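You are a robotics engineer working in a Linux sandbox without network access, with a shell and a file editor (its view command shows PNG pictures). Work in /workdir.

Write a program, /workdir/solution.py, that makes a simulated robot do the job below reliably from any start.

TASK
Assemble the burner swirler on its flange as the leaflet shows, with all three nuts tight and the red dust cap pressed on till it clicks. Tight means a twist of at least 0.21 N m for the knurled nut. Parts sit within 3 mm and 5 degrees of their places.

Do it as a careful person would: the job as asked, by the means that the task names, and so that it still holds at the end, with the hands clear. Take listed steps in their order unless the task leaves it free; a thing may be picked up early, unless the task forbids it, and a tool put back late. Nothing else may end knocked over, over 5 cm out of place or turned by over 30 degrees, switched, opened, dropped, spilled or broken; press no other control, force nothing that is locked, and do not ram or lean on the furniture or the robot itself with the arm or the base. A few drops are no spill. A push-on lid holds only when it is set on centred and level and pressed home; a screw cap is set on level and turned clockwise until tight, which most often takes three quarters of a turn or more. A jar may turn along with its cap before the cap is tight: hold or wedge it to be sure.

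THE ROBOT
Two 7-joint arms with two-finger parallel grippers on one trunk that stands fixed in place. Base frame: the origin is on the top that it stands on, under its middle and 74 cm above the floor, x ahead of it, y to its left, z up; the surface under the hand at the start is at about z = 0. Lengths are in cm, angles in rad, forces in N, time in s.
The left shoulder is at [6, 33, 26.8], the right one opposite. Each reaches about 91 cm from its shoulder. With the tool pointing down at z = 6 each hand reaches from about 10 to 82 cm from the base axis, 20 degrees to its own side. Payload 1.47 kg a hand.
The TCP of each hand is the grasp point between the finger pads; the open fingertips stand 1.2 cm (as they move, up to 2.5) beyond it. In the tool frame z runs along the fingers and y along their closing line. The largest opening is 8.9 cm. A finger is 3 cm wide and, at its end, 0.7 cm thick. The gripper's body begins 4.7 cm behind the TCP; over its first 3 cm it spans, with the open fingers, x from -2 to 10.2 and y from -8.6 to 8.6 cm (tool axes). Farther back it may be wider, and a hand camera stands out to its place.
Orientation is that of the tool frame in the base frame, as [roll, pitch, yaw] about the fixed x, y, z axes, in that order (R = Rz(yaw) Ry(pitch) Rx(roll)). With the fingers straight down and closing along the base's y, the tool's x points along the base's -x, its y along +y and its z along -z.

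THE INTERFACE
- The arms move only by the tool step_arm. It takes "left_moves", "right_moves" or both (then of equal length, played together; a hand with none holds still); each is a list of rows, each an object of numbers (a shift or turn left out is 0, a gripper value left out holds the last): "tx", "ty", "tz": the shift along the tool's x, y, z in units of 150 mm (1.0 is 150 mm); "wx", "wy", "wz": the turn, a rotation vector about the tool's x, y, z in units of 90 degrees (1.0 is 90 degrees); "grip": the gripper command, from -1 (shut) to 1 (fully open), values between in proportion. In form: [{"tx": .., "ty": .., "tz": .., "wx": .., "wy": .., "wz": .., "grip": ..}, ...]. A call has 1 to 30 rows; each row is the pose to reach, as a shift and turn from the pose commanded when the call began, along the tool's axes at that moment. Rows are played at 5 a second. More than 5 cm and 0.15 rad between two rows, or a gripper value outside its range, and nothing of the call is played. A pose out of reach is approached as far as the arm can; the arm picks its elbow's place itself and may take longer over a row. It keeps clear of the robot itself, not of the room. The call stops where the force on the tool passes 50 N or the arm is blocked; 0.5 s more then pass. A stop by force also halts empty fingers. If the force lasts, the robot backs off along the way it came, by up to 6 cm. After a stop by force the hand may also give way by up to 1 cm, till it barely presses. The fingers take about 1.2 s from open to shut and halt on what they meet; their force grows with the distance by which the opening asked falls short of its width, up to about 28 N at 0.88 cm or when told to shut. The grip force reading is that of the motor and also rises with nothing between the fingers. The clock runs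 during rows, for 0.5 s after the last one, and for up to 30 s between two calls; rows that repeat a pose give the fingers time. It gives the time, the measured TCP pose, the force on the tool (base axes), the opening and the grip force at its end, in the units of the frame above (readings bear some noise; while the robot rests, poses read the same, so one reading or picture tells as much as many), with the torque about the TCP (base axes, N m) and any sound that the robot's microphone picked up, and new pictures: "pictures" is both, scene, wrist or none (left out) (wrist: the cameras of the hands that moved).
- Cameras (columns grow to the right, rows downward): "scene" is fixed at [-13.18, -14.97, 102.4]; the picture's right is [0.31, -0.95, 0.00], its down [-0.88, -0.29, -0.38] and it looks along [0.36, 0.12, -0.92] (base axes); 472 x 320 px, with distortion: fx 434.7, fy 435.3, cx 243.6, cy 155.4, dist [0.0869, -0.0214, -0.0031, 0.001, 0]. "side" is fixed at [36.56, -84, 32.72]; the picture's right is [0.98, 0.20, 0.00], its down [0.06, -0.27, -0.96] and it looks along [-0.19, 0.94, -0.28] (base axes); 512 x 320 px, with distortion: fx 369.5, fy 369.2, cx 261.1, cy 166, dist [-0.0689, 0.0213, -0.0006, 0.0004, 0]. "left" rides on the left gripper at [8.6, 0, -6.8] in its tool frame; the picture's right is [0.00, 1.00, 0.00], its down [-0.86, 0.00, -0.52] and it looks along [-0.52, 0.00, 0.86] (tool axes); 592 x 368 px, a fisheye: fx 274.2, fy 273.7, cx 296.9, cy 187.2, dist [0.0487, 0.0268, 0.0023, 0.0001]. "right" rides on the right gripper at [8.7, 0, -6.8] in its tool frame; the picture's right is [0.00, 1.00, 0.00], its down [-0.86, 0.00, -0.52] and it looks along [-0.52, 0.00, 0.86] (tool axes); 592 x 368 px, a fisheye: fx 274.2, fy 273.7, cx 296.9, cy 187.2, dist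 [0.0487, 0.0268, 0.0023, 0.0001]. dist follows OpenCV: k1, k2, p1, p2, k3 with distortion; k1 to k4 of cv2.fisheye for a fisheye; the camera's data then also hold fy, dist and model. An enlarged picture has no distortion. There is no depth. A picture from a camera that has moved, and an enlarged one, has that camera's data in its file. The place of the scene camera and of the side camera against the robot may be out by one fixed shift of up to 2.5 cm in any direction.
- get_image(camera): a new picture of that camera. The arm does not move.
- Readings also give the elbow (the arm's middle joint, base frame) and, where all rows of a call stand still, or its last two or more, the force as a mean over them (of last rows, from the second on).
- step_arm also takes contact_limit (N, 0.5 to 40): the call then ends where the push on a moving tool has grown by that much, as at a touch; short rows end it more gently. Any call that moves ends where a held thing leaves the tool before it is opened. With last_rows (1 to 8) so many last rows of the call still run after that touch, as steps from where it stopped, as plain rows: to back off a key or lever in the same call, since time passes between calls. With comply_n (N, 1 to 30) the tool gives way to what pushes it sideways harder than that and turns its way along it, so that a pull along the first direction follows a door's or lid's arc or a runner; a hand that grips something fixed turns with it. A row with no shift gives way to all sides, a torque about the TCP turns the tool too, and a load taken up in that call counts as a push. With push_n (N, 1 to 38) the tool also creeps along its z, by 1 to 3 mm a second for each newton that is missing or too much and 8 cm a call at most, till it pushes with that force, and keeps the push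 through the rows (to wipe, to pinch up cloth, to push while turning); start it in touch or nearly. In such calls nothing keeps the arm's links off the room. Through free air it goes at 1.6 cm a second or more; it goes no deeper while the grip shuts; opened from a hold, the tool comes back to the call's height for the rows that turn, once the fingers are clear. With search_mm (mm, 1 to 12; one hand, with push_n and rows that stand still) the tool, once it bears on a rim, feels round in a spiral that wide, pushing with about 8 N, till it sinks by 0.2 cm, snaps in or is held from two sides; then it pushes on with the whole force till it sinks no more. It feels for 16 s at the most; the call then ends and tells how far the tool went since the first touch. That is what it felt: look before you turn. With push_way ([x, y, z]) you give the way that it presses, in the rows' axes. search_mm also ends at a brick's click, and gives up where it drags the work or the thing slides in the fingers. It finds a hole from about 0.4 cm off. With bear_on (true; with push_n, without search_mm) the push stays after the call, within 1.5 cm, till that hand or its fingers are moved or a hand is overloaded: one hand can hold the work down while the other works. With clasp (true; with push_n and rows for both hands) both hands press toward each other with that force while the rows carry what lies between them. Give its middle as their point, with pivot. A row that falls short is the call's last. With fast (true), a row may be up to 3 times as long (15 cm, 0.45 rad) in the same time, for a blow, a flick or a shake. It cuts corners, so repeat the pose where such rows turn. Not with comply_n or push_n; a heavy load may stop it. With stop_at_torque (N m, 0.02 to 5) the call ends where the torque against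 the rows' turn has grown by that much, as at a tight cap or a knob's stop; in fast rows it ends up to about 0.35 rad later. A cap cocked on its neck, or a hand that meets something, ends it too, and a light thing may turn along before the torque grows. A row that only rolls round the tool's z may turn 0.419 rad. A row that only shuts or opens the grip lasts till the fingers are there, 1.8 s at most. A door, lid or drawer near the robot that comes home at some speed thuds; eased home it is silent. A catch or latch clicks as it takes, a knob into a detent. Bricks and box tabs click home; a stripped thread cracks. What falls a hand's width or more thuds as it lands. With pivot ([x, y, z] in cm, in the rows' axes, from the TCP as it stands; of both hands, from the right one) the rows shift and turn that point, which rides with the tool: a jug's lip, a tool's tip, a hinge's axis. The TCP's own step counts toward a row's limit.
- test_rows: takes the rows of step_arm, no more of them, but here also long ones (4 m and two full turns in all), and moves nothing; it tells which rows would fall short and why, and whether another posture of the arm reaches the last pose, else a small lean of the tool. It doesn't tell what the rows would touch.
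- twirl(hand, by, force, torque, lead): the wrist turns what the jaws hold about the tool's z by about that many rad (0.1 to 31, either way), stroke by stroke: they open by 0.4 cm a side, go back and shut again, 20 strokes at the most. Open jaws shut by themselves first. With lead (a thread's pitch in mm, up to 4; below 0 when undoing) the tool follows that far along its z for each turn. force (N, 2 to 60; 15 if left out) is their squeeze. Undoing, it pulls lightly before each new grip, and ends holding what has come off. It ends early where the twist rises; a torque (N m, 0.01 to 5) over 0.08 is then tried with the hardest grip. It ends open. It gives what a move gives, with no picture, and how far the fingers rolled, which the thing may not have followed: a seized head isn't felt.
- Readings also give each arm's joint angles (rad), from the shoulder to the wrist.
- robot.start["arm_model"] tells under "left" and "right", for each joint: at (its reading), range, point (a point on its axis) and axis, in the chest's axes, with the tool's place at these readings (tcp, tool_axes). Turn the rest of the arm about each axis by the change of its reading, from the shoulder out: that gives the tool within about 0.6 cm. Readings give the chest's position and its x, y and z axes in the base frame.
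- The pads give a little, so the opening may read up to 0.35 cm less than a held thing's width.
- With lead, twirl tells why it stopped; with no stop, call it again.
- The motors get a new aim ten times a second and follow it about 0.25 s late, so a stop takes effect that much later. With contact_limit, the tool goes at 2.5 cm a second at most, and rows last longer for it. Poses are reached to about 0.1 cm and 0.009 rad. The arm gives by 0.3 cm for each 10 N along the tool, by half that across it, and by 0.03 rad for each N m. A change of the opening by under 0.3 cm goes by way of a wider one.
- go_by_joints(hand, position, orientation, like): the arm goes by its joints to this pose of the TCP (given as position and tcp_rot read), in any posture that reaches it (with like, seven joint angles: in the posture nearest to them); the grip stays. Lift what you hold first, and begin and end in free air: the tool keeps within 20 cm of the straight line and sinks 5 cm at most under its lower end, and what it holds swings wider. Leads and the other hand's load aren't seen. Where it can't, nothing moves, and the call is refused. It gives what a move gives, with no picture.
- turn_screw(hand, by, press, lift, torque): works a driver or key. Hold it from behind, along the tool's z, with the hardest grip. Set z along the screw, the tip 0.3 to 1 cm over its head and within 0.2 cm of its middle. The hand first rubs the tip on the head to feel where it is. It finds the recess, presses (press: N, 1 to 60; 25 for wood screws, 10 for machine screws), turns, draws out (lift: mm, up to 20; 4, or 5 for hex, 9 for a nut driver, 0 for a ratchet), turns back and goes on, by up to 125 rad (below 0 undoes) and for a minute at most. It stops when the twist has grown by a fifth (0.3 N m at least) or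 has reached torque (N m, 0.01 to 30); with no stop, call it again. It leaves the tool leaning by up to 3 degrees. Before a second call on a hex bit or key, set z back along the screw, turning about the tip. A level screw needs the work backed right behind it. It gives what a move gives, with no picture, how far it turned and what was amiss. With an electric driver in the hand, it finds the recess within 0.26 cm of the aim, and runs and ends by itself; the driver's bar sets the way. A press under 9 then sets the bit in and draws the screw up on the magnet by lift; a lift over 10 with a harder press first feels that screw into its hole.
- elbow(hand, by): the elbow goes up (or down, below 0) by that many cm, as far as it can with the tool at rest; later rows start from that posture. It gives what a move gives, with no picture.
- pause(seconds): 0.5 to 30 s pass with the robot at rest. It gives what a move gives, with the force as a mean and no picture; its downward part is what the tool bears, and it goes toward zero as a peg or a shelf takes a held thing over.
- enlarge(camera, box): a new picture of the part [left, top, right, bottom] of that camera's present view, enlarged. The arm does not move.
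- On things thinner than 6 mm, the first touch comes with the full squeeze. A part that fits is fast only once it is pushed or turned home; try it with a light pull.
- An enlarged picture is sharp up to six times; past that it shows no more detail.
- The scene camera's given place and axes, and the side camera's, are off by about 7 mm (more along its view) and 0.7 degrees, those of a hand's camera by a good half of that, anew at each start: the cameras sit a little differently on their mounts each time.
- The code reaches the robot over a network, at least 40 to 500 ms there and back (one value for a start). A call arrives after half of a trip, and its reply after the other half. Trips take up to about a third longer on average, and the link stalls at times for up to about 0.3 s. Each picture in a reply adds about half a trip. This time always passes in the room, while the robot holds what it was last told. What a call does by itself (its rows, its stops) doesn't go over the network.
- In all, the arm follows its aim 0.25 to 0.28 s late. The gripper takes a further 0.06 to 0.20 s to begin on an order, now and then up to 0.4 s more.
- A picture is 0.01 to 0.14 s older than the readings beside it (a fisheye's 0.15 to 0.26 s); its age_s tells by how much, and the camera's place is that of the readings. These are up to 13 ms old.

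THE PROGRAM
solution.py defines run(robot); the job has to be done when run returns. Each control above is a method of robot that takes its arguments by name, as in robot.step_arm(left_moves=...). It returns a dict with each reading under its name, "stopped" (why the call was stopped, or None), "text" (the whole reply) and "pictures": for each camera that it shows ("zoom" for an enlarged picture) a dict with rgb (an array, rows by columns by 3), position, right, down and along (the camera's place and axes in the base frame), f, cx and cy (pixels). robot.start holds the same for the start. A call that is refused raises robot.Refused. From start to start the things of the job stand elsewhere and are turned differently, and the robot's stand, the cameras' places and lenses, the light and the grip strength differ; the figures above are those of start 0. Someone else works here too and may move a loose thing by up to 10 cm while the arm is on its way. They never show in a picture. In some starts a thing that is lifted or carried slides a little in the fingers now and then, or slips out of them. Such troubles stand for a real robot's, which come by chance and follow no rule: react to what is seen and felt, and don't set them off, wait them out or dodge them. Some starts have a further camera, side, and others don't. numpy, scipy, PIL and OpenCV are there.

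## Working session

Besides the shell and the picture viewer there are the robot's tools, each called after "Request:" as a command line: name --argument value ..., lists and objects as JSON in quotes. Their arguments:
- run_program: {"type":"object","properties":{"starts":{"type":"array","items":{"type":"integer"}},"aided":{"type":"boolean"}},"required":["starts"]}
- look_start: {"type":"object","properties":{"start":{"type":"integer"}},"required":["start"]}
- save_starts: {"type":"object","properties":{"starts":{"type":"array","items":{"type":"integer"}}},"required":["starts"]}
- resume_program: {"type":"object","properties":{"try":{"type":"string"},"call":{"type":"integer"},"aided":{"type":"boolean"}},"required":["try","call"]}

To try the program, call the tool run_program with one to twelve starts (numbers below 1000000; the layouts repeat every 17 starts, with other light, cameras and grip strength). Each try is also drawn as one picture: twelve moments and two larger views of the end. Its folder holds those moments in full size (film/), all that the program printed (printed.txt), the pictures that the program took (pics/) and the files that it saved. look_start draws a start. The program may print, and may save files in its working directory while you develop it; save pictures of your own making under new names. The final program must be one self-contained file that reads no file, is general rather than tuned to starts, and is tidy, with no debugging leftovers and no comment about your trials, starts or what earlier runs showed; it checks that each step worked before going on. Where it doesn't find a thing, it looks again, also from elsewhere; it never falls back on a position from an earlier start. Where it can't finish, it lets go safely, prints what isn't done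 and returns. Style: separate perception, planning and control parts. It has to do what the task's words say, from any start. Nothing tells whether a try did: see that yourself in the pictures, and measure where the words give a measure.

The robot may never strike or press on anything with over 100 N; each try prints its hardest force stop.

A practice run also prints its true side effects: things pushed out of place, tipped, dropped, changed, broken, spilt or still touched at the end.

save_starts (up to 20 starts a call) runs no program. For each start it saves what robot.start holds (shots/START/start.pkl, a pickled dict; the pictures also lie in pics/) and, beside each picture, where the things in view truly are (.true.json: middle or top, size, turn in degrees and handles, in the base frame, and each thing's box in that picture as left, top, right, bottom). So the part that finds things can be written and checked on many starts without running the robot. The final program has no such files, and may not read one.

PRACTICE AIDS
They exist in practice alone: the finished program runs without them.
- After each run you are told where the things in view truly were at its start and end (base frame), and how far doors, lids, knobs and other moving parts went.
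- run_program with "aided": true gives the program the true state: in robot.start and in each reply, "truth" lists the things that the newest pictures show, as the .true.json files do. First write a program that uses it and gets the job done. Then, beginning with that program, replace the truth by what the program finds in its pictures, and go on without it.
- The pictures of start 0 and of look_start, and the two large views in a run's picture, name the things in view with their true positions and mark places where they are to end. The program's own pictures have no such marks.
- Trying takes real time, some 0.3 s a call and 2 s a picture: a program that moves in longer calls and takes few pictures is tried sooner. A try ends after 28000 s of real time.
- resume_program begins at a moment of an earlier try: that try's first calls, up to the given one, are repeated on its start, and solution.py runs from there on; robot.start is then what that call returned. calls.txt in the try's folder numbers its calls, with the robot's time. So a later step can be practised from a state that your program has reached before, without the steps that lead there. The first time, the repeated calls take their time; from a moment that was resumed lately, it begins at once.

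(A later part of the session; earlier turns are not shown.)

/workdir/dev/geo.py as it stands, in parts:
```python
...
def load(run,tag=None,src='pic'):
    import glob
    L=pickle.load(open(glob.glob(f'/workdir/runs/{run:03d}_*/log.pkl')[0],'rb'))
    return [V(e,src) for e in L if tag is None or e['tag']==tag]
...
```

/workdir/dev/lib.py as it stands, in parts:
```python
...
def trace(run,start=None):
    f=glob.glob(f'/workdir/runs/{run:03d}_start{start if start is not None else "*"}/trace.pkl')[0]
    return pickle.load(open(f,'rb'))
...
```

```bash
cd /workdir; for s in 33 47; do echo "#### $s"; grep "EXAMINED\|FAILED\|HEARD\|SEARCH\|FOUND\|== \|NOT HOME\|felt" runs/033_start$s/trace.txt | cut -c1-175 | head -90; done
```

```text
#### 33
 275.7 == vane: left at [40.55 30.67  1.2 ] lean 0 pitch 0 heading -46 cost 0.9 call 116
 320.5 == vane: left at [37.95 20.38  1.2 ] lean 0 pitch 0 heading -45 cost 0.7 call 141
 386.3   EXAMINED vane #[43, 44, 45, 46] near [25.13 15.68  3.  ] q=0.95 at [25.16 15.68  3.25] lean 13 truth [25.2 15.7  3.3] 15
 386.3 FAILED-RAISED the vane does not sit in its place ['__init__', 'check_seated', 'put', 'fit_one']
 386.3 == vane NONE
 386.3 == regrasp vane: left at [25.46 15.33  1.3 ] lean 13 pitch 10 heading 131 w 0.5 cost 1.4 call 179
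 438.2 == set down: left at [36.9  60.23  0.  ] lean 0 pitch 24 heading -87 cost 1.3 call 192
 482.9   EXAMINED vane #[51, 52, 53, 54] near [36.9  60.23  2.  ] q=0.95 at [36.85 60.25  1.98] lean 1 truth [36.9 60.2  2. ] 0
 482.9 == vane: left at [36.85 60.25  0.  ] lean 0 pitch -0 heading -89 cost 2.0 call 212
 539.9 == vane: left at [38.1  27.96  1.2 ] lean 0 pitch 0 heading -46 cost 0.9 call 237
 597.0   felt (2, 9) [21.9  14.25  5.45] [-2.2  5.   8.2] None [('the left tool went since the first touch', [0.02, -0.07, -0.03])]
 603.7 == vane: left at [35.45 25.44  1.2 ] lean 0 pitch 0 heading -46 cost 1.1 call 264
 645.4   felt (2, 9) [20.07 11.11  5.41] [ 0.4 -0.2  0.6] stopped in row 3 (left hand): it sank and bears again, or is held from two sides; the commanded pose is now the measu
 651.7 == vane: left at [40.57 22.84  1.2 ] lean 0 pitch 0 heading -45 cost 1.7 call 291
 698.1   felt (2, 9) [21.05  7.72  5.66] [-2.6  0.4  0.3] stopped in row 3 (left hand): it sank and bears again, or is held from two sides; the commanded pose is now the measu
 704.4 == vane: left at [43.21 33.01  1.2 ] lean 0 pitch 0 heading -46 cost 1.8 call 320
 762.2   felt (2, 9) [23.74  5.67  5.43] [-2.4 -2.3  8.4] None [('the left tool went since the first touch', [0.02, 0.06, -0.53])]
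 768.9 == vane: left at [43.06 25.42  1.2 ] lean 0 pitch 0 heading -46 cost 1.8 call 349
 838.9   EXAMINED vane #[91, 92, 93, 94] near [27.24  5.65  3.  ] q=0.93 at [27.19  5.62  3.26] lean 15 truth [27.2  5.7  3.3] 14
 838.9 FAILED-RAISED the vane does not sit in its place ['__init__', 'check_seated', 'put', 'fit_one']
 838.9 == vane NONE
 838.9 == regrasp vane: left at [27.62  5.36  1.32] lean 15 pitch 10 heading -31 w 0.5 cost 1.4 call 390
 892.5 == set down: left at [36.9  60.23  0.  ] lean 0 pitch -5 heading 31 cost 0.9 call 403
 932.9   EXAMINED vane #[99, 100, 101, 102] near [36.9  60.23  2.  ] q=0.93 at [36.94 60.33  2.02] lean 0 truth [36.9 60.3  2. ] 0
 932.9 == vane: left at [36.94 60.33  0.  ] lean 0 pitch -0 heading 30 cost 2.1 call 423
 995.3   felt (2, 9) [27.24  5.71  5.5 ] [ 0.1 -0.5  1.1] stopped in row 3 (left hand): it sank and bears again, or is held from two sides; the commanded pose is now the measu
1001.9 == vane: left at [45.69 27.91  1.2 ] lean 0 pitch 0 heading -46 cost 1.9 call 453
1045.1   felt (2, 9) [29.88  8.03  5.37] [ 0.7 -0.2  1.2] stopped in row 3 (left hand): it sank and bears again, or is held from two sides; the commanded pose is now the measu
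1051.4 == vane: left at [48.2  30.44  1.2 ] lean 0 pitch 0 heading -46 cost 2.0 call 482
1092.5   felt (2, 9) [30.44 11.61  5.45] [-0.5  0.2  2. ] stopped in row 3 (left hand): it sank and bears again, or is held from two sides; the commanded pose is now the measu
1219.6   EXAMINED vane #[131, 132, 133, 134] near [28.63 14.62  3.  ] q=0.97 at [28.3  14.58  2.97] lean 9 truth [28.3 14.6  3. ] 9
1283.4   EXAMINED vane #[137, 138, 139, 140] near [28.63 14.62  3.  ] q=0.95 at [28.54 14.54  2.95] lean 0 truth [28.5 14.6  3. ] 0
1323.4   EXAMINED vane #[141, 142, 143, 144] near [20.79  7.85  3.  ] q=0.94 at [20.95  7.76  3.01] lean 1 truth [21.   7.7  3. ] 0
1362.0   EXAMINED vane #[145, 146, 147, 148] near [29.79  7.98  3.  ] q=0.93 at [29.98  7.81  2.99] lean 10 truth [30.   7.8  3. ] 9
1421.2   EXAMINED vane #[151, 152, 153, 154] near [29.79  7.98  3.  ] q=0.96 at [29.92  8.07  2.95] lean 1 truth [29.9  8.   3. ] 0
1421.2 == hub cone: left at [44.57 13.07  0.  ] lean 0 pitch 0 heading -135 cost 0.7 call 649
1531.1   EXAMINED vane #[165, 166, 167, 168] near [30.51 11.44  3.  ] q=0.86 at [30.51 11.33  2.93] lean 12 truth [30.6 11.4  3. ] 9
1531.1 FAILED-RAISED the vane does not sit in its place ['__init__', 'check_seated', 'check_vanes', 'check_vanes']
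1531.1 == vane NONE
1531.1 == regrasp vane: left at [30.11 11.47  0.98] lean 12 pitch 3 heading -38 w 3.2 cost 1.2 call 699
1584.7 == set down: left at [36.9  60.23  0.  ] lean 0 pitch 14 heading -90 cost 1.1 call 712
1588.5 FAILED-RAISED the vane is gone from the fingers or its place ['__init__', 'check_loads', 'swing', 'follow_route']
1591.6   SEARCH vane [41.86 49.16 10.69] call 715
1643.0   EXAMINED vane #[176, 177, 178, 179] near [49.63 51.29  4.4 ] q=0.72 at [51.07 51.62  1.08] lean 89 truth [33.4 18.2  0.3] 90
1683.8   EXAMINED vane #[180, 181, 182, 183] near [53.58 51.25  0.4 ] q=0.74 at [51.69 51.49  0.46] lean 89 truth [33.4 18.2  0.3] 90
1723.2   EXAMINED vane #[184, 185, 186, 187] near [51.14 54.74  0.4 ] q=0.71 at [51.1  51.96  0.23] lean 89 truth [33.4 18.2  0.3] 90
1758.7   EXAMINED vane #[188, 189] near [48.34 75.55  2.  ] q=0.71 at [47.71 78.04  2.03] lean 39 truth [33.4 18.2  0.3] 90
1791.4   EXAMINED vane #[190, 191, 192, 193] near [51.58 48.3   0.4 ] q=0.72 at [51.48 51.31  0.61] lean 86 truth [33.4 18.2  0.3] 90
1875.5   EXAMINED vane #[202, 203, 204, 205] near [50.61 50.29  2.  ] q=0.67 at [51.27 51.99  0.04] lean 87 truth [33.4 18.2  0.3] 90
1914.8   EXAMINED vane #[206, 207, 208, 209] near [52.61 53.24  0.4 ] q=0.78 at [51.86 51.77  0.15] lean 88 truth [33.4 18.2  0.3] 90
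1950.5   EXAMINED vane #[210, 211] near [45.39 77.56  2.  ] q=0.73 at [47.6  78.48  1.34] lean 81 truth [33.4 18.2  0.3] 90
1985.1   EXAMINED vane #[212, 213, 214, 215] near [54.74 11.15  2.  ] q=0.71 at [55.36  9.96  2.13] lean 86 truth [33.4 18.2  0.3] 90
2024.7   EXAMINED vane #[216, 217, 218, 219] near [29.43 62.84  2.  ] q=0.45 at [27.17 63.88  2.  ] lean 74 truth [33.4 18.2  0.3] 90
2121.2   EXAMINED vane #[225, 226, 227, 228] near [32.43 66.77  1.2 ] q=0.48 at [33.12 69.78  1.64] lean 81 truth [33.4 18.2  0.3] 90
2163.0   EXAMINED vane #[229, 230, 231, 232] near [35.92 70.21  1.2 ] q=0.42 at [35.72 72.28  1.34] lean 86 truth [33.4 18.2  0.3] 90
2202.0   EXAMINED vane #[233, 234, 235, 236] near [26.44 60.88  0.4 ] q=0.45 at [25.6  62.8   2.74] lean 50 truth [33.4 18.2  0.3] 90
2247.0   EXAMINED vane #[237, 238, 239, 240] near [38.91 72.16  1.2 ] q=0.44 at [35.89 72.45  1.56] lean 77 truth [33.4 18.2  0.3] 90
2284.2   EXAMINED vane #[241, 242, 243, 244] near [24.44 57.93  2.  ] q=0.48 at [23.19 59.95  2.1 ] lean 66 truth [33.4 18.2  0.3] 90
2284.2 FAILED-RAISED the vane was not found ['search', 'find_part', 'recover', 'fit_one']
2284.2   SEARCH vane [30.51 11.44  3.  ] call 965
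2347.8   EXAMINED vane #[249, 250, 251, 252] near [30.51 11.44  3.  ] q=0.63 at [30.34 11.14  2.63] lean 28 truth [30.   7.8  3. ] 9
2390.3   EXAMINED vane #[253, 254, 255, 256] near [34.99 17.25  0.4 ] q=0.93 at [33.44 18.17  0.33] lean 86 truth [33.4 18.2  0.3] 90
2390.3   FOUND vane [33.44 18.17  0.51]
2390.3 == vane NONE
2390.3 == regrasp vane: left at [32.38 19.86  0.39] lean 86 pitch 33 heading -150 w 4.0 cost 4.0 call 1001
2429.9 FAILED-RAISED the vane is gone from the fingers or its place ['__init__', 'take', 'fetch', 'fit_one']
2431.8   SEARCH vane [33.41 18.21  0.51] call 1013
2482.9   EXAMINED vane #[263, 264, 265, 266] near [35.49 17.74  0.4 ] q=1.00 at [34.94 15.82  0.17] lean 90 truth [34.9 15.8  0.3] 90
2482.9   FOUND vane [34.94 15.82  0.25]
2482.9 == vane NONE
2482.9 == regrasp vane: right at [33.92 17.54  0.25] lean 90 pitch 3 heading 31 w 4.0 cost 1.0 call 1038
2534.3 == set down: right at [ 29.86 -24.45   0.25] lean 90 pitch 2 heading -179 cost 3.2 call 1052
2576.5   EXAMINED vane #[271, 272, 273, 274] near [ 29.86 -22.45   0.25] q=0.96 at [ 29.76 -22.51   0.18] lean 90 truth [ 29.7 -22.5   0.3] 90
2576.5 == vane NONE
2576.5 == regrasp vane: right at [ 29.76 -20.51   0.25] lean 90 pitch -20 heading 90 w 3.2 cost 1.9 call 1074
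2623.0 == set down: right at [ 29.75 -35.17   4.  ] lean 180 pitch 70 heading -93 cost 4.2 call 1088
2627.0 FAILED-RAISED go_by_joints was refused: it found no way there; nothing moved ['call', 'swing', 'follow_route', 'travel']
2627.0 FAILED-RAISED go_by_joints was refused: it found no way there; nothing moved ['call', 'swing', 'follow_route', 'travel']
2630.0 FAILED-RAISED go_by_joints was refused: it found no way there; nothing moved ['call', 'swing', 'follow_route', 'travel']
2674.7   EXAMINED vane #[279, 280, 281] near [ 29.75 -35.17   2.  ] q=0.95 at [ 29.76 -35.13   1.99] lean 2 truth [ 29.8 -35.1   2. ] 0
2674.7 == vane: right at [ 29.76 -35.13   0.  ] lean 0 pitch -0 heading 179 cost 3.9 call 1112
2794.0   EXAMINED vane #[292, 293, 294, 295] near [29.83  7.91  3.  ] q=0.95 at [29.97  7.79  2.97] lean 10 truth [29.9  7.8  3. ] 9
2856.5   EXAMINED vane #[298, 299, 300, 301] near [29.83  7.91  3.  ] q=0.92 at [29.92  8.03  2.98] lean 1 truth [29.9  8.   3. ] 0
2856.5 == nozzle: right at [23.07 29.8   0.  ] lean 0 pitch 0 heading 45 cost 3.0 call 1192
2944.5 == cover: left at [ 13.93 -16.41   0.  ] lean 0 pitch 0 heading 156 cost 2.9 call 1234
3013.6   felt (2, 9) [25.49 10.44  7.89] [-0.7 -2.3  6. ] None [('the left tool went since the first touch', [0.12, -0.02, -0.74])]
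#### 47
 211.6 == vane: left at [40.15 38.82  1.2 ] lean 0 pitch 0 heading -50 cost 0.8 call 106
 250.1 == vane: left at [39.53 31.12  1.2 ] lean 0 pitch 0 heading -50 cost 0.8 call 131
 288.4 == vane: left at [37.48 36.45  1.2 ] lean 0 pitch 0 heading -50 cost 0.7 call 159
 324.0   felt (2, 9) [31.99 20.24  5.45] [0.8 0.  0.2] stopped in row 3 (left hand): it sank and bears again, or is held from two sides; the commanded pose is now the measured
 329.5 == vane: left at [50.57 40.41  1.2 ] lean 0 pitch 0 heading -50 cost 0.9 call 186
 367.5   felt (2, 9) [30.16 17.12  5.44] [-0.3  0.2  0.9] stopped in row 3 (left hand): it sank and bears again, or is held from two sides; the commanded pose is now the measu
 372.9 == vane: left at [42.28 33.49  1.2 ] lean 0 pitch 0 heading -50 cost 1.7 call 213
 409.1   felt (2, 9) [30.54 13.67  5.41] [ 0.8 -0.2  0.6] stopped in row 3 (left hand): it sank and bears again, or is held from two sides; the commanded pose is now the measu
 414.5 == vane: left at [42.94 41.08  1.2 ] lean 0 pitch 0 heading -50 cost 1.9 call 240
 452.3   felt (2, 9) [33.28 11.33  5.52] [-0.8  0.6  0.4] stopped in row 3 (left hand): it sank and bears again, or is held from two sides; the commanded pose is now the measu
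 457.8 == vane: left at [45.05 35.78  1.2 ] lean 0 pitch 0 heading -50 cost 1.9 call 269
 494.7 == vane: left at [47.8  38.12  1.2 ] lean 0 pitch 0 heading -50 cost 1.9 call 294
 533.7 == vane: left at [45.72 43.41  1.2 ] lean 0 pitch 0 heading -50 cost 1.9 call 321
 572.1   felt (2, 9) [40.32 16.82  5.46] [0.  0.  1.4] stopped in row 3 (left hand): it sank and bears again, or is held from two sides; the commanded pose is now the measured
 680.5   EXAMINED vane #[95, 96, 97, 98] near [38.69 19.93  3.  ] q=0.95 at [38.4  20.03  2.96] lean 8 truth [38.4 20.   3. ] 9
 734.1   EXAMINED vane #[101, 102, 103, 104] near [38.69 19.93  3.  ] q=0.90 at [38.67 19.99  3.  ] lean 1 truth [38.7 20.   3. ] 0
 734.1 == hub cone: left at [63.13 23.71  0.  ] lean 0 pitch 0 heading -112 cost 0.9 call 439
 836.4   EXAMINED vane #[115, 116, 117, 118] near [40.43 16.7   3.  ] q=0.91 at [40.53 16.72  2.96] lean 11 truth [40.6 16.7  3. ] 9
 894.1   EXAMINED vane #[121, 122, 123, 124] near [40.43 16.7   3.  ] q=0.84 at [40.54 16.57  3.  ] lean 11 truth [40.4 16.9  3. ] 0
 894.1 FAILED-RAISED the vane does not sit in its place ['__init__', 'check_seated', 'check_vanes', 'check_vanes']
 894.1 == vane NONE
 894.1 == regrasp vane: right at [40.7  16.24  1.03] lean 11 pitch 2 heading 47 w 0.5 cost 0.9 call 516
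 943.3 FAILED-RAISED the vane is gone from the fingers or its place ['__init__', 'take', 'fetch', 'fit_one']
 943.3   SEARCH vane [40.57 16.61  3.  ] call 527
 987.7   EXAMINED vane #[131, 132, 133, 134] near [40.37 16.82  3.  ] q=0.93 at [40.37 16.89  3.01] lean 1 truth [40.4 16.9  3. ] 0
 987.7   FOUND vane [40.37 16.89  3.01]
 987.7 == vane NONE
 987.7 == regrasp vane: right at [40.37 16.89  1.01] lean 0 pitch 10 heading 48 w 0.5 cost 0.9 call 552
1039.4 == set down: right at [ 35.23 -25.05   0.  ] lean 0 pitch 10 heading 150 cost 1.4 call 566
1105.4   EXAMINED vane #[139, 140, 141, 142] near [ 35.23 -25.05   2.  ] q=0.96 at [ 35.28 -25.07   1.96] lean 1 truth [ 35.3 -25.1   2. ] 0
1105.4 == vane: right at [ 35.28 -25.07   0.  ] lean 0 pitch -0 heading 150 cost 1.6 call 597
1180.3   felt (2, 9) [40.29 16.77  5.58] [1.3 1.7 6.6] None [('the right tool went since the first touch', [-0.04, -0.04, -0.03])]
1207.7 == nozzle: left at [50.64 53.75  0.  ] lean 0 pitch 0 heading -90 cost 0.8 call 640
1227.9 FAILED-RAISED the nozzle is gone from the fingers or its place ['__init__', 'check_loads', 'swing', 'follow_route']
1230.8   SEARCH nozzle [50.81 53.31  8.43] call 656
1274.8   EXAMINED nozzle #[160, 161, 162, 163] near [48.1  53.31  1.6 ] q=0.94 at [48.17 53.33  0.95] lean 89 truth [48.2 53.3  1. ] 90
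1274.8   FOUND nozzle [48.17 53.33  1.  ]
1301.1 == nozzle NONE
1301.1 == regrasp nozzle: left at [49.75 53.6   1.  ] lean 90 pitch -28 heading -170 w 2.0 cost 9.3 call 693
1326.7 == set down: left at [32.61 53.43  0.  ] lean 0 pitch 62 heading -120 cost 1.0 call 707
1366.1   EXAMINED nozzle #[172, 173, 174, 175] near [32.61 53.43  1.6 ] q=0.98 at [32.66 53.44  1.61] lean 0 truth [32.7 53.4  1.6] 0
1393.0 == nozzle: left at [32.66 53.44  0.  ] lean 0 pitch -0 heading -21 cost 0.8 call 740
1414.6 FAILED-RAISED the nozzle is gone from the fingers or its place ['__init__', 'check_loads', 'play', 'move']
1415.5   SEARCH nozzle [32.43 53.35  8.45] call 756
1458.6   EXAMINED nozzle #[187, 188, 189, 190] near [36.15 64.27  1.6 ] q=0.97 at [36.16 64.43  0.96] lean 89 truth [36.1 64.4  1. ] 90
1458.6   FOUND nozzle [36.16 64.43  1.  ]
1486.3 == nozzle NONE
1486.3 == regrasp nozzle: left at [35.66 62.91  1.  ] lean 90 pitch -35 heading 72 w 2.0 cost 1.0 call 793
1509.9 == set down: left at [32.61 53.43  0.  ] lean 0 pitch 55 heading -120 cost 1.1 call 806
1509.9 FAILED-RAISED go_by_joints was refused: it found no way there; nothing moved ['call', 'swing', 'follow_route', 'travel']
1516.4 FAILED-RAISED the nozzle is gone from the fingers or its place ['__init__', 'check_loads', 'swing', 'follow_route']
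1519.5   SEARCH nozzle [32.67 53.41  9.33] call 810
1564.1   EXAMINED nozzle #[202, 203, 204, 205] near [29.43 52.77  1.6 ] q=0.97 at [29.32 52.59  0.97] lean 89 truth [29.3 52.6  1. ] 90
1564.1   FOUND nozzle [29.32 52.59  1.  ]
1591.0 == nozzle NONE
1591.0 == regrasp nozzle: right at [29.96 54.06  1.  ] lean 90 pitch 55 heading 66 w 2.0 cost 11.0 call 847
1624.6 == set down: right at [ 28.88 -27.21   0.  ] lean 0 pitch -35 heading 90 cost 1.6 call 864
1665.9   EXAMINED nozzle #[214, 215, 216, 217] near [ 28.88 -27.21   1.6 ] q=0.98 at [ 28.85 -27.21   1.59] lean 0 truth [ 28.8 -27.2   1.6] 0
1693.5 == nozzle: left at [ 28.85 -27.21   0.  ] lean 0 pitch 0 heading 173 cost 2.8 call 899
1760.4 == cover: left at [22.48 -1.88  0.  ] lean 0 pitch 0 heading -106 cost 2.2 call 940
```

```bash
cd /workdir; awk '$1>270 && $1<390' runs/033_start33/trace.txt | cut -c1-170; echo; awk '$1>765 && $1<840' runs/033_start33/trace.txt | cut -c1-170; grep calibrated runs/033_start*/trace.txt | cut -c1-100 | awk 'NR%2==0'
```

```text
 275.7   see #27 filled_pockets/take_stock q=0.93 d=[-0.35  0.17  0.  ] yaw 0.007 lean 0.000
 275.7   see #28 filled_pockets/take_stock q=0.90 d=[-0.17  0.18  0.  ] yaw 0.013 lean 0.000
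 275.7   see #29 filled_pockets/take_stock q=0.88 d=[-0.21 -0.04  0.  ] yaw 0.008 lean 0.000
 275.7   see #30 filled_pockets/take_stock q=0.76 d=[-0.3  -0.01  0.  ] yaw 0.007 lean 0.000
 275.7 survey [('flange', [25.3, 10.5]), ('cover', [13.9, -16.4]), ('holder', [41.2, 27.5]), ('cap', [-9.2, -22.1]), ('ring', [51.7, 51.6]), ('nozzle', [23.1, 29.8]), ('c
 275.7 == vane: left at [40.55 30.67  1.2 ] lean 0 pitch 0 heading -46 cost 0.9 call 116
 285.0   see #31 sight/come_down q=0.77 d=[ 0.02 -0.09  0.  ] yaw 0.001 lean 0.000
 290.0   see #32 sight/come_down q=0.91 d=[ 0.02 -0.03  0.  ] yaw 0.000 lean 0.000
 290.0   centred [0.02 0.1  3.  ] calls 0
 293.6   come_down by -3.00 limit 5 -> ok [40.55 30.62  5.67] F [ 0.4 -0.1 -0.1]
 295.1   shut 0.47 26.1
 296.5   see #33 take/fetch q=0.79 d=[-0.04 -0.04  0.  ] yaw 0.006 lean 0.000
 303.6   see #34 sight_load/sight q=0.89 d=[ 0.02  0.02 -0.05] yaw -0.003 lean 0.011
 303.6   see #34 sight/line_up q=0.80 d=[-0.08  0.07  0.  ] yaw -0.004 lean 0.000
 310.9   see #35 sight_load/sight q=0.96 d=[-0.01  0.02  0.01] yaw 0.003 lean 0.005
 310.9   see #35 sight/line_up q=0.85 d=[ 0.01 -0.01  0.  ] yaw 0.000 lean 0.000
 310.9   centred [-0.02 -0.02  1.24] calls 0
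 314.3   push_home by -1.34 limit 5 -> ok [28.56 14.63  5.51] F [-0.3  0.1 -1.1]
 315.7   home over -0.02 off [-0.04  0.01] F [-0.4  0.3 -0.9] w 0.47
 320.5   see #36 check_seated/put q=1.00 d=[-0.    0.01  0.11] yaw -0.010 lean 0.026
 320.5 == vane: left at [37.95 20.38  1.2 ] lean 0 pitch 0 heading -45 cost 0.7 call 141
 326.3   see #37 sight/come_down q=0.76 d=[ 0.07 -0.07  0.  ] yaw -0.002 lean 0.000
 331.4   see #38 sight/come_down q=0.98 d=[ 0.02 -0.    0.  ] yaw 0.000 lean 0.000
 331.4   centred [0.07 0.01 3.01] calls 0
 334.9   come_down by -3.01 limit 5 -> ok [37.99 20.36  5.73] F [ 0.2 -0.1 -0.1]
 336.7   shut 0.49 26.9
 338.1   see #39 take/fetch q=0.82 d=[-0.42  0.32  0.  ] yaw 0.001 lean 0.002
 344.9   see #40 sight_load/sight q=0.77 d=[ 0.13 -0.06 -0.67] yaw -0.003 lean 0.057
 344.9   see #40 sight/line_up q=0.79 d=[ 0.03 -0.06  0.  ] yaw -0.003 lean 0.000
 352.0   see #41 sight_load/sight q=0.90 d=[ 0.02  0.03 -0.02] yaw 0.007 lean 0.017
 352.0   see #41 sight/line_up q=0.87 d=[-0.06 -0.    0.  ] yaw 0.000 lean 0.000
 352.0   centred [0.02 0.01 1.2 ] calls 0
 355.6   push_home by -1.30 limit 5 -> stop [25.62 15.24  6.28] F [ 0.2  1.1 -0.2]
 357.0   home over 0.11 off [-0.04 -0.04] F [-0.3  0.   0.8] w 0.49
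 361.9   see #42 check_seated/put q=1.00 d=[ 0.26 -0.35  0.29] yaw -0.000 lean 0.231
 386.3   EXAMINED vane #[43, 44, 45, 46] near [25.13 15.68  3.  ] q=0.95 at [25.16 15.68  3.25] lean 13 truth [25.2 15.7  3.3] 15
 386.3 FAILED-RAISED the vane does not sit in its place ['__init__', 'check_seated', 'put', 'fit_one']
 386.3 == vane NONE
 386.3 == regrasp vane: left at [25.46 15.33  1.3 ] lean 13 pitch 10 heading 131 w 0.5 cost 1.4 call 179

 768.9   see #84 check_seated/put q=1.00 d=[-0.01 -0.04  0.08] yaw -0.003 lean 0.009
 768.9 == vane: left at [43.06 25.42  1.2 ] lean 0 pitch 0 heading -46 cost 1.8 call 349
 775.2   see #85 sight/come_down q=0.71 d=[0.04 0.02 0.  ] yaw -0.006 lean 0.000
 780.2   see #86 sight/come_down q=0.96 d=[ 0.03 -0.03  0.  ] yaw 0.000 lean 0.000
 780.2   centred [-0.01  0.02  3.04] calls 0
 783.6   come_down by -3.04 limit 5 -> ok [43.   25.4   5.68] F [0.1 0.8 0.7]
 785.4   shut 0.44 25.7
 786.8   see #87 take/fetch q=0.77 d=[-0.39  0.32  0.  ] yaw 0.014 lean 0.000
 794.6   see #88 sight_load/sight q=0.76 d=[ 0.01 -0.06 -0.69] yaw -0.001 lean 0.020
 794.6   see #88 sight/line_up q=0.88 d=[-0.01  0.04  0.  ] yaw -0.005 lean 0.000
 801.8   see #89 sight_load/sight q=0.84 d=[0.03 0.01 0.05] yaw -0.001 lean 0.006
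 801.8   see #89 sight/line_up q=0.88 d=[-0.01 -0.01  0.  ] yaw 0.000 lean 0.000
 806.5   centred [-0.04 -0.    1.22] calls 3
 808.9   push_home by -1.32 limit 5 -> ok [27.5   5.38  6.19] F [-0.3  0.4  2.1]
 810.4   home over 0.09 off [-0.08 -0.05] F [-0.2 -0.2  0.6] w 0.44
 815.2   see #90 check_seated/put q=1.00 d=[ 0.27 -0.19  0.23] yaw -0.013 lean 0.217
 838.9   EXAMINED vane #[91, 92, 93, 94] near [27.24  5.65  3.  ] q=0.93 at [27.19  5.62  3.26] lean 15 truth [27.2  5.7  3.3] 14
 838.9 FAILED-RAISED the vane does not sit in its place ['__init__', 'check_seated', 'put', 'fit_one']
 838.9 == vane NONE
 838.9 == regrasp vane: left at [27.62  5.36  1.32] lean 15 pitch 10 heading -31 w 0.5 cost 1.4 call 390
runs/033_start17/trace.txt:  66.7 calibrated q=0.93 [18.94  6.23]
runs/033_start17/trace.txt: 112.2 calibrated q=0.91 [18.94  6.25]
runs/033_start19/trace.txt:  72.9 calibrated q=0.93 [31.04 19.71]
runs/033_start19/trace.txt: 117.3 calibrated q=0.93 [31.03 19.72]
runs/033_start24/trace.txt:  73.8 calibrated q=0.90 [24.86 17.06]
runs/033_start24/trace.txt: 120.3 calibrated q=0.92 [24.83 17.06]
runs/033_start26/trace.txt:  89.1 calibrated q=0.92 [30.36 20.67]
runs/033_start26/trace.txt: 143.7 calibrated q=0.91 [30.37 20.68]
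runs/033_start29/trace.txt:  65.0 calibrated q=0.94 [24.35 10.07]
runs/033_start29/trace.txt: 109.6 calibrated q=0.93 [24.34 10.07]
runs/033_start31/trace.txt:  79.1 calibrated q=0.92 [25.94 21.47]
runs/033_start31/trace.txt: 127.1 calibrated q=0.91 [25.94 21.48]
runs/033_start33/trace.txt:  92.1 calibrated q=0.92 [25.32 10.48]
runs/033_start33/trace.txt: 146.1 calibrated q=0.92 [25.35 10.48]
runs/033_start37/trace.txt:  80.7 calibrated q=0.91 [30.45 15.81]
runs/033_start37/trace.txt: 127.6 calibrated q=0.92 [30.45 15.81]
runs/033_start42/trace.txt:  73.9 calibrated q=0.91 [38.41 13.51]
runs/033_start42/trace.txt: 118.6 calibrated q=0.90 [38.41 13.52]
runs/033_start47/trace.txt:  77.7 calibrated q=0.92 [35.22 16.1 ]
runs/033_start47/trace.txt: 125.7 calibrated q=0.92 [35.22 16.09]
```

```bash
cd /workdir; cat src/40_control.py; sed -n 120,215p src/10_models.py
```

```text
# ======================================================================
# Control: one hand's moves, readings and pictures
# ======================================================================

class Rig:
    """The robot, its newest readings, and its two hands."""

    def __init__(self, robot):
        self.robot, self.readings = robot, robot.start
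        self.clicked = False    # whether a snap has been heard
        self.room = Room()
        self.hands = [Hand(self, name) for name in HANDS]
        self.feet = [Thing(POLE_FOOT, pose())] + [Thing(ARM_FOOT, standing(*h.arm.shoulder[:2])) for h in self.hands]

    def call(self, control, **arguments):
        try:
            reply = getattr(self.robot, control)(**arguments)
        except self.robot.Refused as refusal:
            raise Refusal(f"{control} was refused: {refusal}") from None
        if "clock" in reply and "left_position" in reply:
            self.readings = reply
        self.clicked |= "snap" in str(reply.get("heard"))
        return reply

    def check_loads(self, reply):
        for hand in self.hands:
            if hand.load and ("left the tool" in str(reply["stopped"]) or hand.opening() < hand.load_width() - 0.38):
                load, hand.load = hand.load, None
                for each in self.hands:
                    each.aim = each.tool()
                raise Lost(load.kind, hand.aim @ load.T)


class Hand:
    def __init__(self, rig, name):
        start = rig.robot.start
        self.rig, self.name = rig, name
        self.arm = Arm(start["arm_model"][name], start["chest position"])
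        self.aim = self.tool()          # the pose last commanded
        self.camera = Camera(start["pictures"][name], self.aim)
        self.load = None                # the Thing that it holds, with its pose in the tool's frame
        self.trail = []                 # the last postures that it travelled through
        self.shunned = []               # postures that have failed with the part at hand
        self.resting = False
        self.still = True

    def reading(self, name):
        return np.array(self.rig.readings[f"{self.name}_{name}"], float)

    def tool(self):
        return pose(self.reading("position"), Rotation.from_euler("xyz", self.reading("tcp_rot")).as_matrix())

    def joints(self):
        return self.reading("joint angles")

    def opening(self):
        return float(self.reading("opening"))

    def holds(self, width):
        """Whether the fingers stand as far apart as a part is wide."""
        return -0.38 < self.opening() - width < 0.3

    def load_width(self):
        return self.load.kind.width_along(self.load.T[1, :3])

    def other(self):
        return next(hand for hand in self.rig.hands if hand is not self)

    def balls(self, q=None):
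        return body_balls(self.arm, self.joints() if q is None else q, self.opening())

    def planner(self, opening=None, load=None, touched=(), alone=True):
        """alone: the other arm is taken to make way, which it does once the room is mapped."""
        room, other, load = self.rig.room, self.other(), load or self.load
        return Planner(self.arm, room, other.arm.core if alone and room.mapped() else other.balls(),
                       self.opening() if opening is None else opening, load and load.solid().corners(), touched, self.shunned)

    # ---- moves

    def travel(self, q):
        """Goes to the posture q, once the other arm has made way for it there and a little lower."""
        there = self.balls(q)
        try:
            if self.rig.room.mapped():
                self.other().make_way(np.vstack([there, there - [0, 0, 8, 0], self.balls((q + self.joints()) / 2)]))
            self.resting = False
            self.follow_route(q)
        except NoWay:
            self.shunned.append(q)
            raise

    def make_way(self, needed):
        own = body_balls(self.arm, self.joints(), self.opening(), column=False)
        if self.resting and ball_gaps(own[None, :, :3], own[:, 3], needed)[0] > 6:
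            return
        for rest in plan_rests(self.planner(alone=False), self.joints(), needed)[:12:4]:
            with suppress(NoWay):
                if np.abs(rest - self.joints()).max() > 0.1:
                    self.follow_route(rest)
                self.resting = True
                return
        raise NoWay(f"the {self.name} arm cannot make way")

    def follow_route(self, q):
        """Goes by the joints, round what is in the way, to the posture q."""
        planner, barred, here = self.planner(alone=False), set(), self.joints()
        for _ in range(5):
            try:
                for corner in planner.route(here, q, self.trail, barred):
                    self.trail = self.trail[-7:] + [here]
                    for goal in planner.pieces(here, corner):
                        self.swing(goal)
                        here = goal
                return
            except Refusal:
                barred.add((tuple(here), tuple(corner)))
                if np.abs(self.joints() - here).max() > 0.05:
                    here = self.joints()
        raise NoWay(f"the {self.name} arm refuses that posture")

    def swing(self, q):
        """Goes straight, by the joints, to the posture q."""
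        T = self.arm.tool(q)
        reply = self.rig.call("go_by_joints", hand=self.name, position=T[:3, 3].tolist(), like=q.tolist(),
                              orientation=Rotation.from_matrix(T[:3, :3]).as_euler("xyz").tolist())
        self.aim, self.still = self.tool() if reply["stopped"] else T, False
        self.rig.check_loads(reply)
        if reply["stopped"]:
            raise (Refusal if "robot's body" in reply["stopped"] else Failed)(f"the {self.name} arm was {reply['stopped']}")

    def visit(self, T):
        """Travels to a pose if it can be reached; returns whether it can."""
        option = self.planner().reach([T], self.joints())
        if not option:
            return False
        try:
            self.travel(option.q)
        except NoWay:
            return False
        return True

    def rows(self, T, step, turn=0.14):
        way = inverse(self.aim) @ T
        shift, spin = way[:3, 3], Rotation.from_matrix(way[:3, :3]).as_rotvec()
        count = int(max(1, np.ceil(np.linalg.norm(shift) / step), np.ceil(np.linalg.norm(spin) / turn)))
        return [row(shift * i / count, spin * i / count) for i in range(1, count + 1)]

    def play(self, rows, **options):
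        self.still = False
        reply = self.rig.call("step_arm", **{f"{self.name}_moves": rows}, **options)
        self.rig.check_loads(reply)
        return reply

    def move(self, T, step=3.0, **options):
        """Goes straight to T; returns whether it got there without a stop."""
        rows = self.rows(T, step)
        if len(rows) > 30:
            way = inverse(self.aim) @ T
            half = self.aim @ twist(np.r_[way[:3, 3], Rotation.from_matrix(way[:3, :3]).as_rotvec()] / 2)
            return self.move(half, step, **options) and self.move(T, step, **options)
        stopped = self.play(rows, **options)["stopped"]
        here = self.tool()
        if stopped and "row's line" in stopped:
            way = unit(T[:3, 3] - self.aim[:3, 3])
            self.aim = pose(self.aim[:3, 3] + way * (way @ (here - self.aim)[:3, 3]), here[:3, :3])
        elif stopped or np.linalg.norm((here - T)[:3, 3]) > 0.7:
            self.aim = here
        else:
            self.aim = T
            return True
        return False

    def lift(self, height, step=3.0, way=UP, **options):
        """Goes straight up, or down for a height below 0."""
        return self.move(moved(self.aim, height * way), step, **options)

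    def roll(self, angle, step=0.41, sink=0.0, **options):
        """Rolls the tool clockwise in rows of about step rad, going along its z by a little; returns the stop, if any."""
        count = int(max(1, np.ceil(abs(angle) / step - 1e-6), np.ceil(abs(sink) / 0.12)))
        shares = np.arange(1, count + 1) / count
        stopped = self.play([row((0, 0, sink * share), (0, 0, angle * share)) for share in shares], **options)["stopped"]
        self.aim = self.tool() if stopped else self.aim @ standing(0, 0, sink, angle)
        return stopped

    def centre(self, T, tolerance, way=UP):
        """Works off what the tool is off the line that leads along way through T."""
        for _ in range(2):
            self.settle()
            miss = (T - self.tool())[:3, 3] + self.height_over(T, way) * way
            if np.linalg.norm(miss) < tolerance:
                break
            self.move(pose(self.aim[:3, 3] + (1 if np.linalg.norm(miss) > 0.2 else 0.7) * miss, T[:3, :3]), 1.0)

    def feel_in(self, width, force):
        """Feels round in a spiral of that width in mm till what it holds sinks, and then pushes it down."""
        self.play([row()] * 3, push_n=force, search_mm=width, push_way=(-self.aim[2, :3]).tolist())
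        self.aim = self.tool()

    def height_over(self, T, way=UP):
        return (self.tool() - T)[:3, 3] @ way

    def grip(self, opening):
        self.play([{"grip": float(np.clip(opening / 4.45 - 1, -1, 1))}])

    def settle(self):
        if not self.still:
            self.rig.call("pause", seconds=0.5)
            self.still = True

    # ---- pictures

    def screens(self, thing):
        """All that may hide a thing from the camera."""
        others = [other for other in self.rig.room.things + self.rig.feet if other is not thing and apart(other.T, thing.T) < 30]
        solids = sum((other.solid() for other in others), Shape())
        return solids + self.load.solid().at(self.tool()) if self.load and self.load is not thing else solids

    def look(self, points=None):
        """A view of all that the camera sees, or an enlarged one round points where that shows them better."""
        self.settle()
        lens, tool, picture = self.camera.lens, self.tool(), None
        if points is not None:
            pixels = np.clip(lens.project(apply(inverse(tool @ self.camera.mount), points)), 0, lens.size)
            half = np.clip(np.ptp(pixels, axis=0).max() / 2 + 8, 50, lens.size.min() / 2)
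            middle = np.clip((pixels.min(0) + pixels.max(0)) / 2, half, lens.size - half)
            box = [int(round(edge)) for edge in (*(middle - half), *(middle + half))]
            picture = self.rig.call("enlarge", camera=self.name, box=box)["pictures"]["zoom"]
        if not picture or picture["f"] < 0.8 * lens.focal[0]:
            picture = self.rig.call("get_image", camera=self.name)["pictures"][self.name]
        return View(picture, self.camera, tool, self.opening(), np.vstack([pole_balls(), self.balls(), self.other().balls()]))


def row(shift=(0, 0, 0), spin=(0, 0, 0)):
    return dict(zip(("tx", "ty", "tz", "wx", "wy", "wz"), [*map(float, np.divide(shift, 15)), *map(float, np.divide(spin, PI / 2))]))
    shape: Shape
    radius: float           # of its outline on the table
    height: float
    width: float = 0.0      # between the pads
    waist: tuple = None     # the heights between which it is that wide
    tips: float = 0.0       # the fingertips' height over its foot when it is held
    play: float = 1.6       # how much wider than that the fingers open round it; on the flange, half as much
    entry: float = 0.0      # how far over its place on the flange it starts to go in or on
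    period: float = 0.0     # the turn that leaves it looking the same; 0 if it is round
    reversible: bool = False    # whether it is the same upside down
    oblong: tuple = None    # the sides of its outline on the table, unless that is round
    hole: float = 0.0       # the radius within which the table shows through it
    colour: str = None      # tells the small parts apart

    def size(self):
        """How far it reaches from its middle."""
        return np.linalg.norm(self.shape.points - self.height / 2 * UP, axis=1).max()

    def width_along(self, line):
        """How far apart the pads stand when they close on it along a line of its frame."""
        if self is VANE:
            return (3.2, 0.5, 4.0)[np.abs(line).argmax()]
        return self.height if abs(line[2]) > 0.7 else self.width

    def core(self):
        """Points between the pads wherever these have a hold on it."""
        sides = (np.linspace(-1.5, 1.5, 7), (-0.2, 0.2)) if self is VANE else (0, 0)
        return np.stack(np.meshgrid(*sides, np.linspace(*self.waist, 9)), -1).reshape(-1, 3)

    def footprint(self, points):
        """How far points of the table are from where it stands; below 0 under it."""
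        if self.oblong:
            return (np.abs(points[..., :2]) - np.array(self.oblong) / 2).max(-1)
        radius = np.linalg.norm(points[..., :2], axis=-1)
        return np.where(radius < self.hole, 0.1, radius - self.radius)


def around(radius, first, count, z, turn=0.0):
    angles = np.radians(first) + np.arange(count) * 2 * PI / count
    return [standing(*polar(radius, a, z), a + np.radians(turn)) for a in angles]


SLOTS = around(5.2, 60, 9, 1.0, turn=40)
STUDS = around(8.0, 90, 3, 0.0)
POCKETS = [standing(x, 3.6 * (i - (n - 1) / 2), 1.2) for x, n in ((2.7, 5), (-2.7, 4)) for i in range(n)]

STUD = circle(0.3, 7.0, 16) + circle(0.6, 4.88, 20) + drum(0.4, 4.88, 6.85) + drum(0.6, 1.0, 4.88)
PIN = circle(0.655, 2.0, 24) + circle(0.78, 1.78, 24) + drum(0.78, 1.0, 1.78)
SLOT = oblong(3.85, 1.17, 0.62, 0.5) + oblong(3.38, 0.68, 0.48, 0.5) + block(3.8, 1.1, 0, 0.45)
FLANGE = Kind("flange", circle(9.31, 1.0, 120) + drum(9.3, 0, 0.98) + PIN + copies(STUD, STUDS) + copies(SLOT, SLOTS),
              radius=9.4, height=7.0, period=2 * PI / 3)
RACK = Kind("vane holder", oblong(11, 17.5, 1.2, 0.6) + block(11, 17.5, 0, 1.2) + copies(block(3.8, 1.1, 0, 0.8), POCKETS),
            radius=10.3, height=5.2, period=2 * PI, oblong=(11, 17.5))
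VANE_END = (line((1.53, -0.17, 4), (1.53, 0.17, 4), 0.04) + line((1.6, -0.17, 3.92), (1.6, 0.17, 3.92), 0.08)
            + line((1.57, -0.17, 0), (1.57, 0.17, 0), 0.03)
            + line((-1.5, 0.24, 4), (1.5, 0.24, 4), 0.4) + line((-1.5, 0.25, 0), (1.5, 0.25, 0), 0.4)
            + line((1.58, 0.24, 0.2), (1.58, 0.24, 3.8), 0.4) + line((1.58, -0.24, 0.2), (1.58, -0.24, 3.8), 0.4))
VANE = Kind("vane", VANE_END + VANE_END.at(standing(0, 0, 0, PI)) + block(3.08, 0.48, 0, 4.0),
            radius=1.6, height=4.0, width=0.5, waist=(0, 4.0), tips=2.0, play=1.0, entry=0.6, period=PI, reversible=True,
            colour="grey")
CONE = Kind("hub cone", circle(1.7, 0) + circle(0.85, 0, 24) + circle(1.7, 1.65) + circle(1.3, 3.15) + circle(0.85, 3.15)
            + side((1.7, 0), (1.7, 1.65)) + side((1.7, 1.65), (1.3, 3.15))
            + drum(1.7, 0, 1.65) + drum(1.45, 1.65, 2.5) + drum(1.3, 2.5, 3.15),
            radius=1.7, height=3.2, width=3.4, waist=(0, 1.65), tips=0.3, play=1.0, entry=1.0, colour="grey")
NOZZLE = Kind("nozzle", circle(0.65, 0, 24) + circle(1.0, 1.2) + circle(1.0, 2.35) + circle(0.3, 3.2, 16)
              + circle(0.13, 3.2, 12) + side((0.65, 0), (0.65, 1.2)) + side((1.0, 1.2), (1.0, 2.35))
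              + side((0.87, 2.42), (0.3, 3.2)) + drum(0.65, 0, 1.2) + drum(1.0, 1.2, 2.35) + drum(0.5, 2.35, 2.9),
              radius=1.0, height=3.2, width=2.0, waist=(1.2, 2.35), tips=1.4, play=1.2, entry=1.15, colour="brass")
LUG = circle(1.3, 0.6, 24) + circle(0.48, 0.6, 20) + drum(1.3, 0, 0.6)
COVER = Kind("cover", circle(7.1, 0.4, 90) + drum(7.1, 0, 0.4) + circle(2.17, 3.95) + circle(1.8, 3.95)
             + circle(2.17, 0.4) + side((2.17, 0.4), (2.17, 3.95)) + drum(2.17, 0.4, 3.95) + copies(LUG, STUDS),
             radius=7.1, height=3.95, width=4.34, waist=(0.6, 3.95), tips=1.2, entry=2.0, period=2 * PI / 3, hole=2.2)
NUT = Kind("nut", circle(0.85, 0, 24) + circle(0.48, 0, 16) + circle(1.36, 0.55) + circle(1.36, 1.6) + circle(0.46, 1.6, 24)
           + side((0.85, 0), (0.85, 0.55)) + side((1.36, 0.55), (1.36, 1.6)) + drum(0.85, 0, 0.55) + drum(1.36, 0.55, 1.6),
           radius=1.36, height=1.6, width=2.72, waist=(0.55, 1.6), tips=0.45, entry=0.55, colour="black")
RING = Kind("copper ring", circle(2.78, 0, 48) + circle(2.78, 0.9, 48) + circle(2.3, 0, 48) + circle(2.3, 0.9, 48)
            + side((2.78, 0), (2.78, 0.9)) + copies(block(0.43, 1.0, 0, 0.9), around(2.515, 0, 16, 0.0)),
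            radius=2.78, height=0.9, width=5.56, waist=(0, 0.9), tips=0.2, entry=3.5, hole=2.2, reversible=True, colour="copper")
CAP = Kind("dust cap", circle(2.58, 0, 48) + circle(2.23, 0, 48) + circle(2.56, 1.52, 48) + side((2.58, 0), (2.58, 1.5))
           + drum(2.56, 0, 1.52),
           radius=2.58, height=1.62, width=5.16, waist=(0, 1.5), tips=0.3, entry=1.1, colour="red")
LEAFLET = Kind("leaflet", board(-9.65, 4.5, 26.5, 42) + board(9.65, 4.5, 26.5, 42),
               radius=23.2, height=26.5, oblong=(19.3, 42))
ARM_FOOT = Kind("arm's foot", drum(6.0, 0, 32), radius=6.3, height=32)
POLE_FOOT = Kind("pole's foot", drum(5.0, 0, 13), radius=5.0, height=13)

# The leaflet's steps: each part with the places of its foot in the flange's frame.
STEPS = {VANE: SLOTS, CONE: [standing(0, 0, 1.0)], NOZZLE: [standing(0, 0, 3.0)], COVER: [standing(0, 0, 4.95)],
         NUT: [raised(T, 6.45) for T in STUDS], RING: [standing(0, 0, 5.4)], CAP: [standing(0, 0, 7.8)]}
# What stands on the table at the start, and how many of each.
KIT = [(FLANGE, 1), (COVER, 1), (RACK, 1), (CAP, 1), (RING, 1), (NOZZLE, 1), (CONE, 1), (NUT, 3)]


@dataclass(eq=False)
class Thing:
    """Something in the room, and the parts (kind, place in its frame) that it carries."""
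```

```bash
cd /workdir; cat > dev/t_take.py <<'EOF'
exec(open('/workdir/dev/lib.py').read())
rows=[]
for f in sorted(glob.glob('/workdir/runs/03[123]_*/trace.pkl')):
    d=pickle.load(open(f,'rb')); L=d['log']
    for i,e in enumerate(L):
        for by,T0,T,q in e['fits']:
            if by=='take':
                nxt=next((x for x in L[i+1:i+2] if x['load']),None)
                dd=e['tool'][:3,:3].T@(T-T0)[:3,3]
                sl=[(b-a)[:3,3] for x in L[i+1:i+2] for w,a,b,_ in x['fits'] if w=='sight_load']
                rows.append((f.split('/')[3],i,nxt['load'][0] if nxt else None,q,dd,sl[0] if sl else None))
print(len(rows))
for r in rows:
    if np.linalg.norm(r[4])>0.2: print(r[0],r[1],r[2],'%.2f'%r[3],r[4],r[5])
EOF
python3 dev/t_take.py
```

```text
557
031_start43 138 dust cap 0.75 [-0.34  0.    0.18] [ 0.01  0.01 -0.02]
031_start46 33 vane 0.66 [-0.36  0.04  0.  ] [ 0.05  0.09 -0.46]
031_start46 57 vane 0.65 [-0.48  0.09  0.1 ] [ 0.12  0.03 -0.38]
031_start46 75 vane 0.71 [ 0.2   0.06 -0.11] [ 0.07 -0.02  0.09]
031_start51 57 vane 0.77 [-0.34  0.02  0.07] [-0.02  0.01 -0.18]
031_start51 63 vane 0.59 [-0.43  0.12  0.09] [-0.05 -0.01 -0.82]
031_start51 79 vane 0.68 [-0.32 -0.01  0.17] [ 0.01  0.09 -0.18]
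031_start58 75 vane 0.81 [ 0.21 -0.02 -0.11] [0.   0.   0.05]
032_start60 138 dust cap 0.71 [-0.36  0.01  0.19] [ 0.02  0.01 -0.01]
032_start63 57 vane 0.75 [-0.45 -0.02  0.1 ] [ 0.11 -0.04 -0.32]
032_start63 75 vane 0.68 [ 0.21  0.   -0.11] [ 0.06 -0.06 -0.63]
032_start67 69 vane 0.84 [-0.15  0.14  0.  ] [-0.01  0.04 -0.14]
032_start67 123 None 0.85 [-0.26  0.04  0.19] None
032_start68 108 vane 0.66 [ 0.19  0.07 -0.1 ] [-0.01  0.    0.06]
032_start70 81 vane 0.74 [-0.38 -0.04  0.08] [ 0.06  0.01 -0.33]
033_start19 51 vane 0.97 [-0.3 -0.   0. ] [ 0.   -0.02 -0.23]
033_start19 57 vane 0.81 [-0.32 -0.01 -0.  ] [ 0.07 -0.04 -0.38]
033_start24 45 vane 0.64 [-0.36 -0.02  0.08] [ 0.07 -0.09 -0.3 ]
033_start24 75 vane 0.85 [ 0.17 -0.13 -0.12] [-0.01 -0.   -0.03]
033_start29 57 vane 0.76 [-0.41 -0.04  0.09] [ 0.07  0.02 -0.37]
033_start29 81 vane 0.82 [ 0.26  0.07 -0.14] [-0.06  0.01 -0.  ]
033_start31 57 vane 0.75 [-0.4  -0.05  0.09] [-0.03 -0.   -0.41]
033_start33 39 vane 0.82 [-0.52  0.07 -0.  ] [ 0.13 -0.06 -0.67]
033_start33 87 vane 0.77 [-0.5   0.05 -0.  ] [ 0.01 -0.06 -0.69]
033_start33 277 vane 0.88 [-0.18 -0.07  0.07] [ 0.01 -0.02 -0.01]
```

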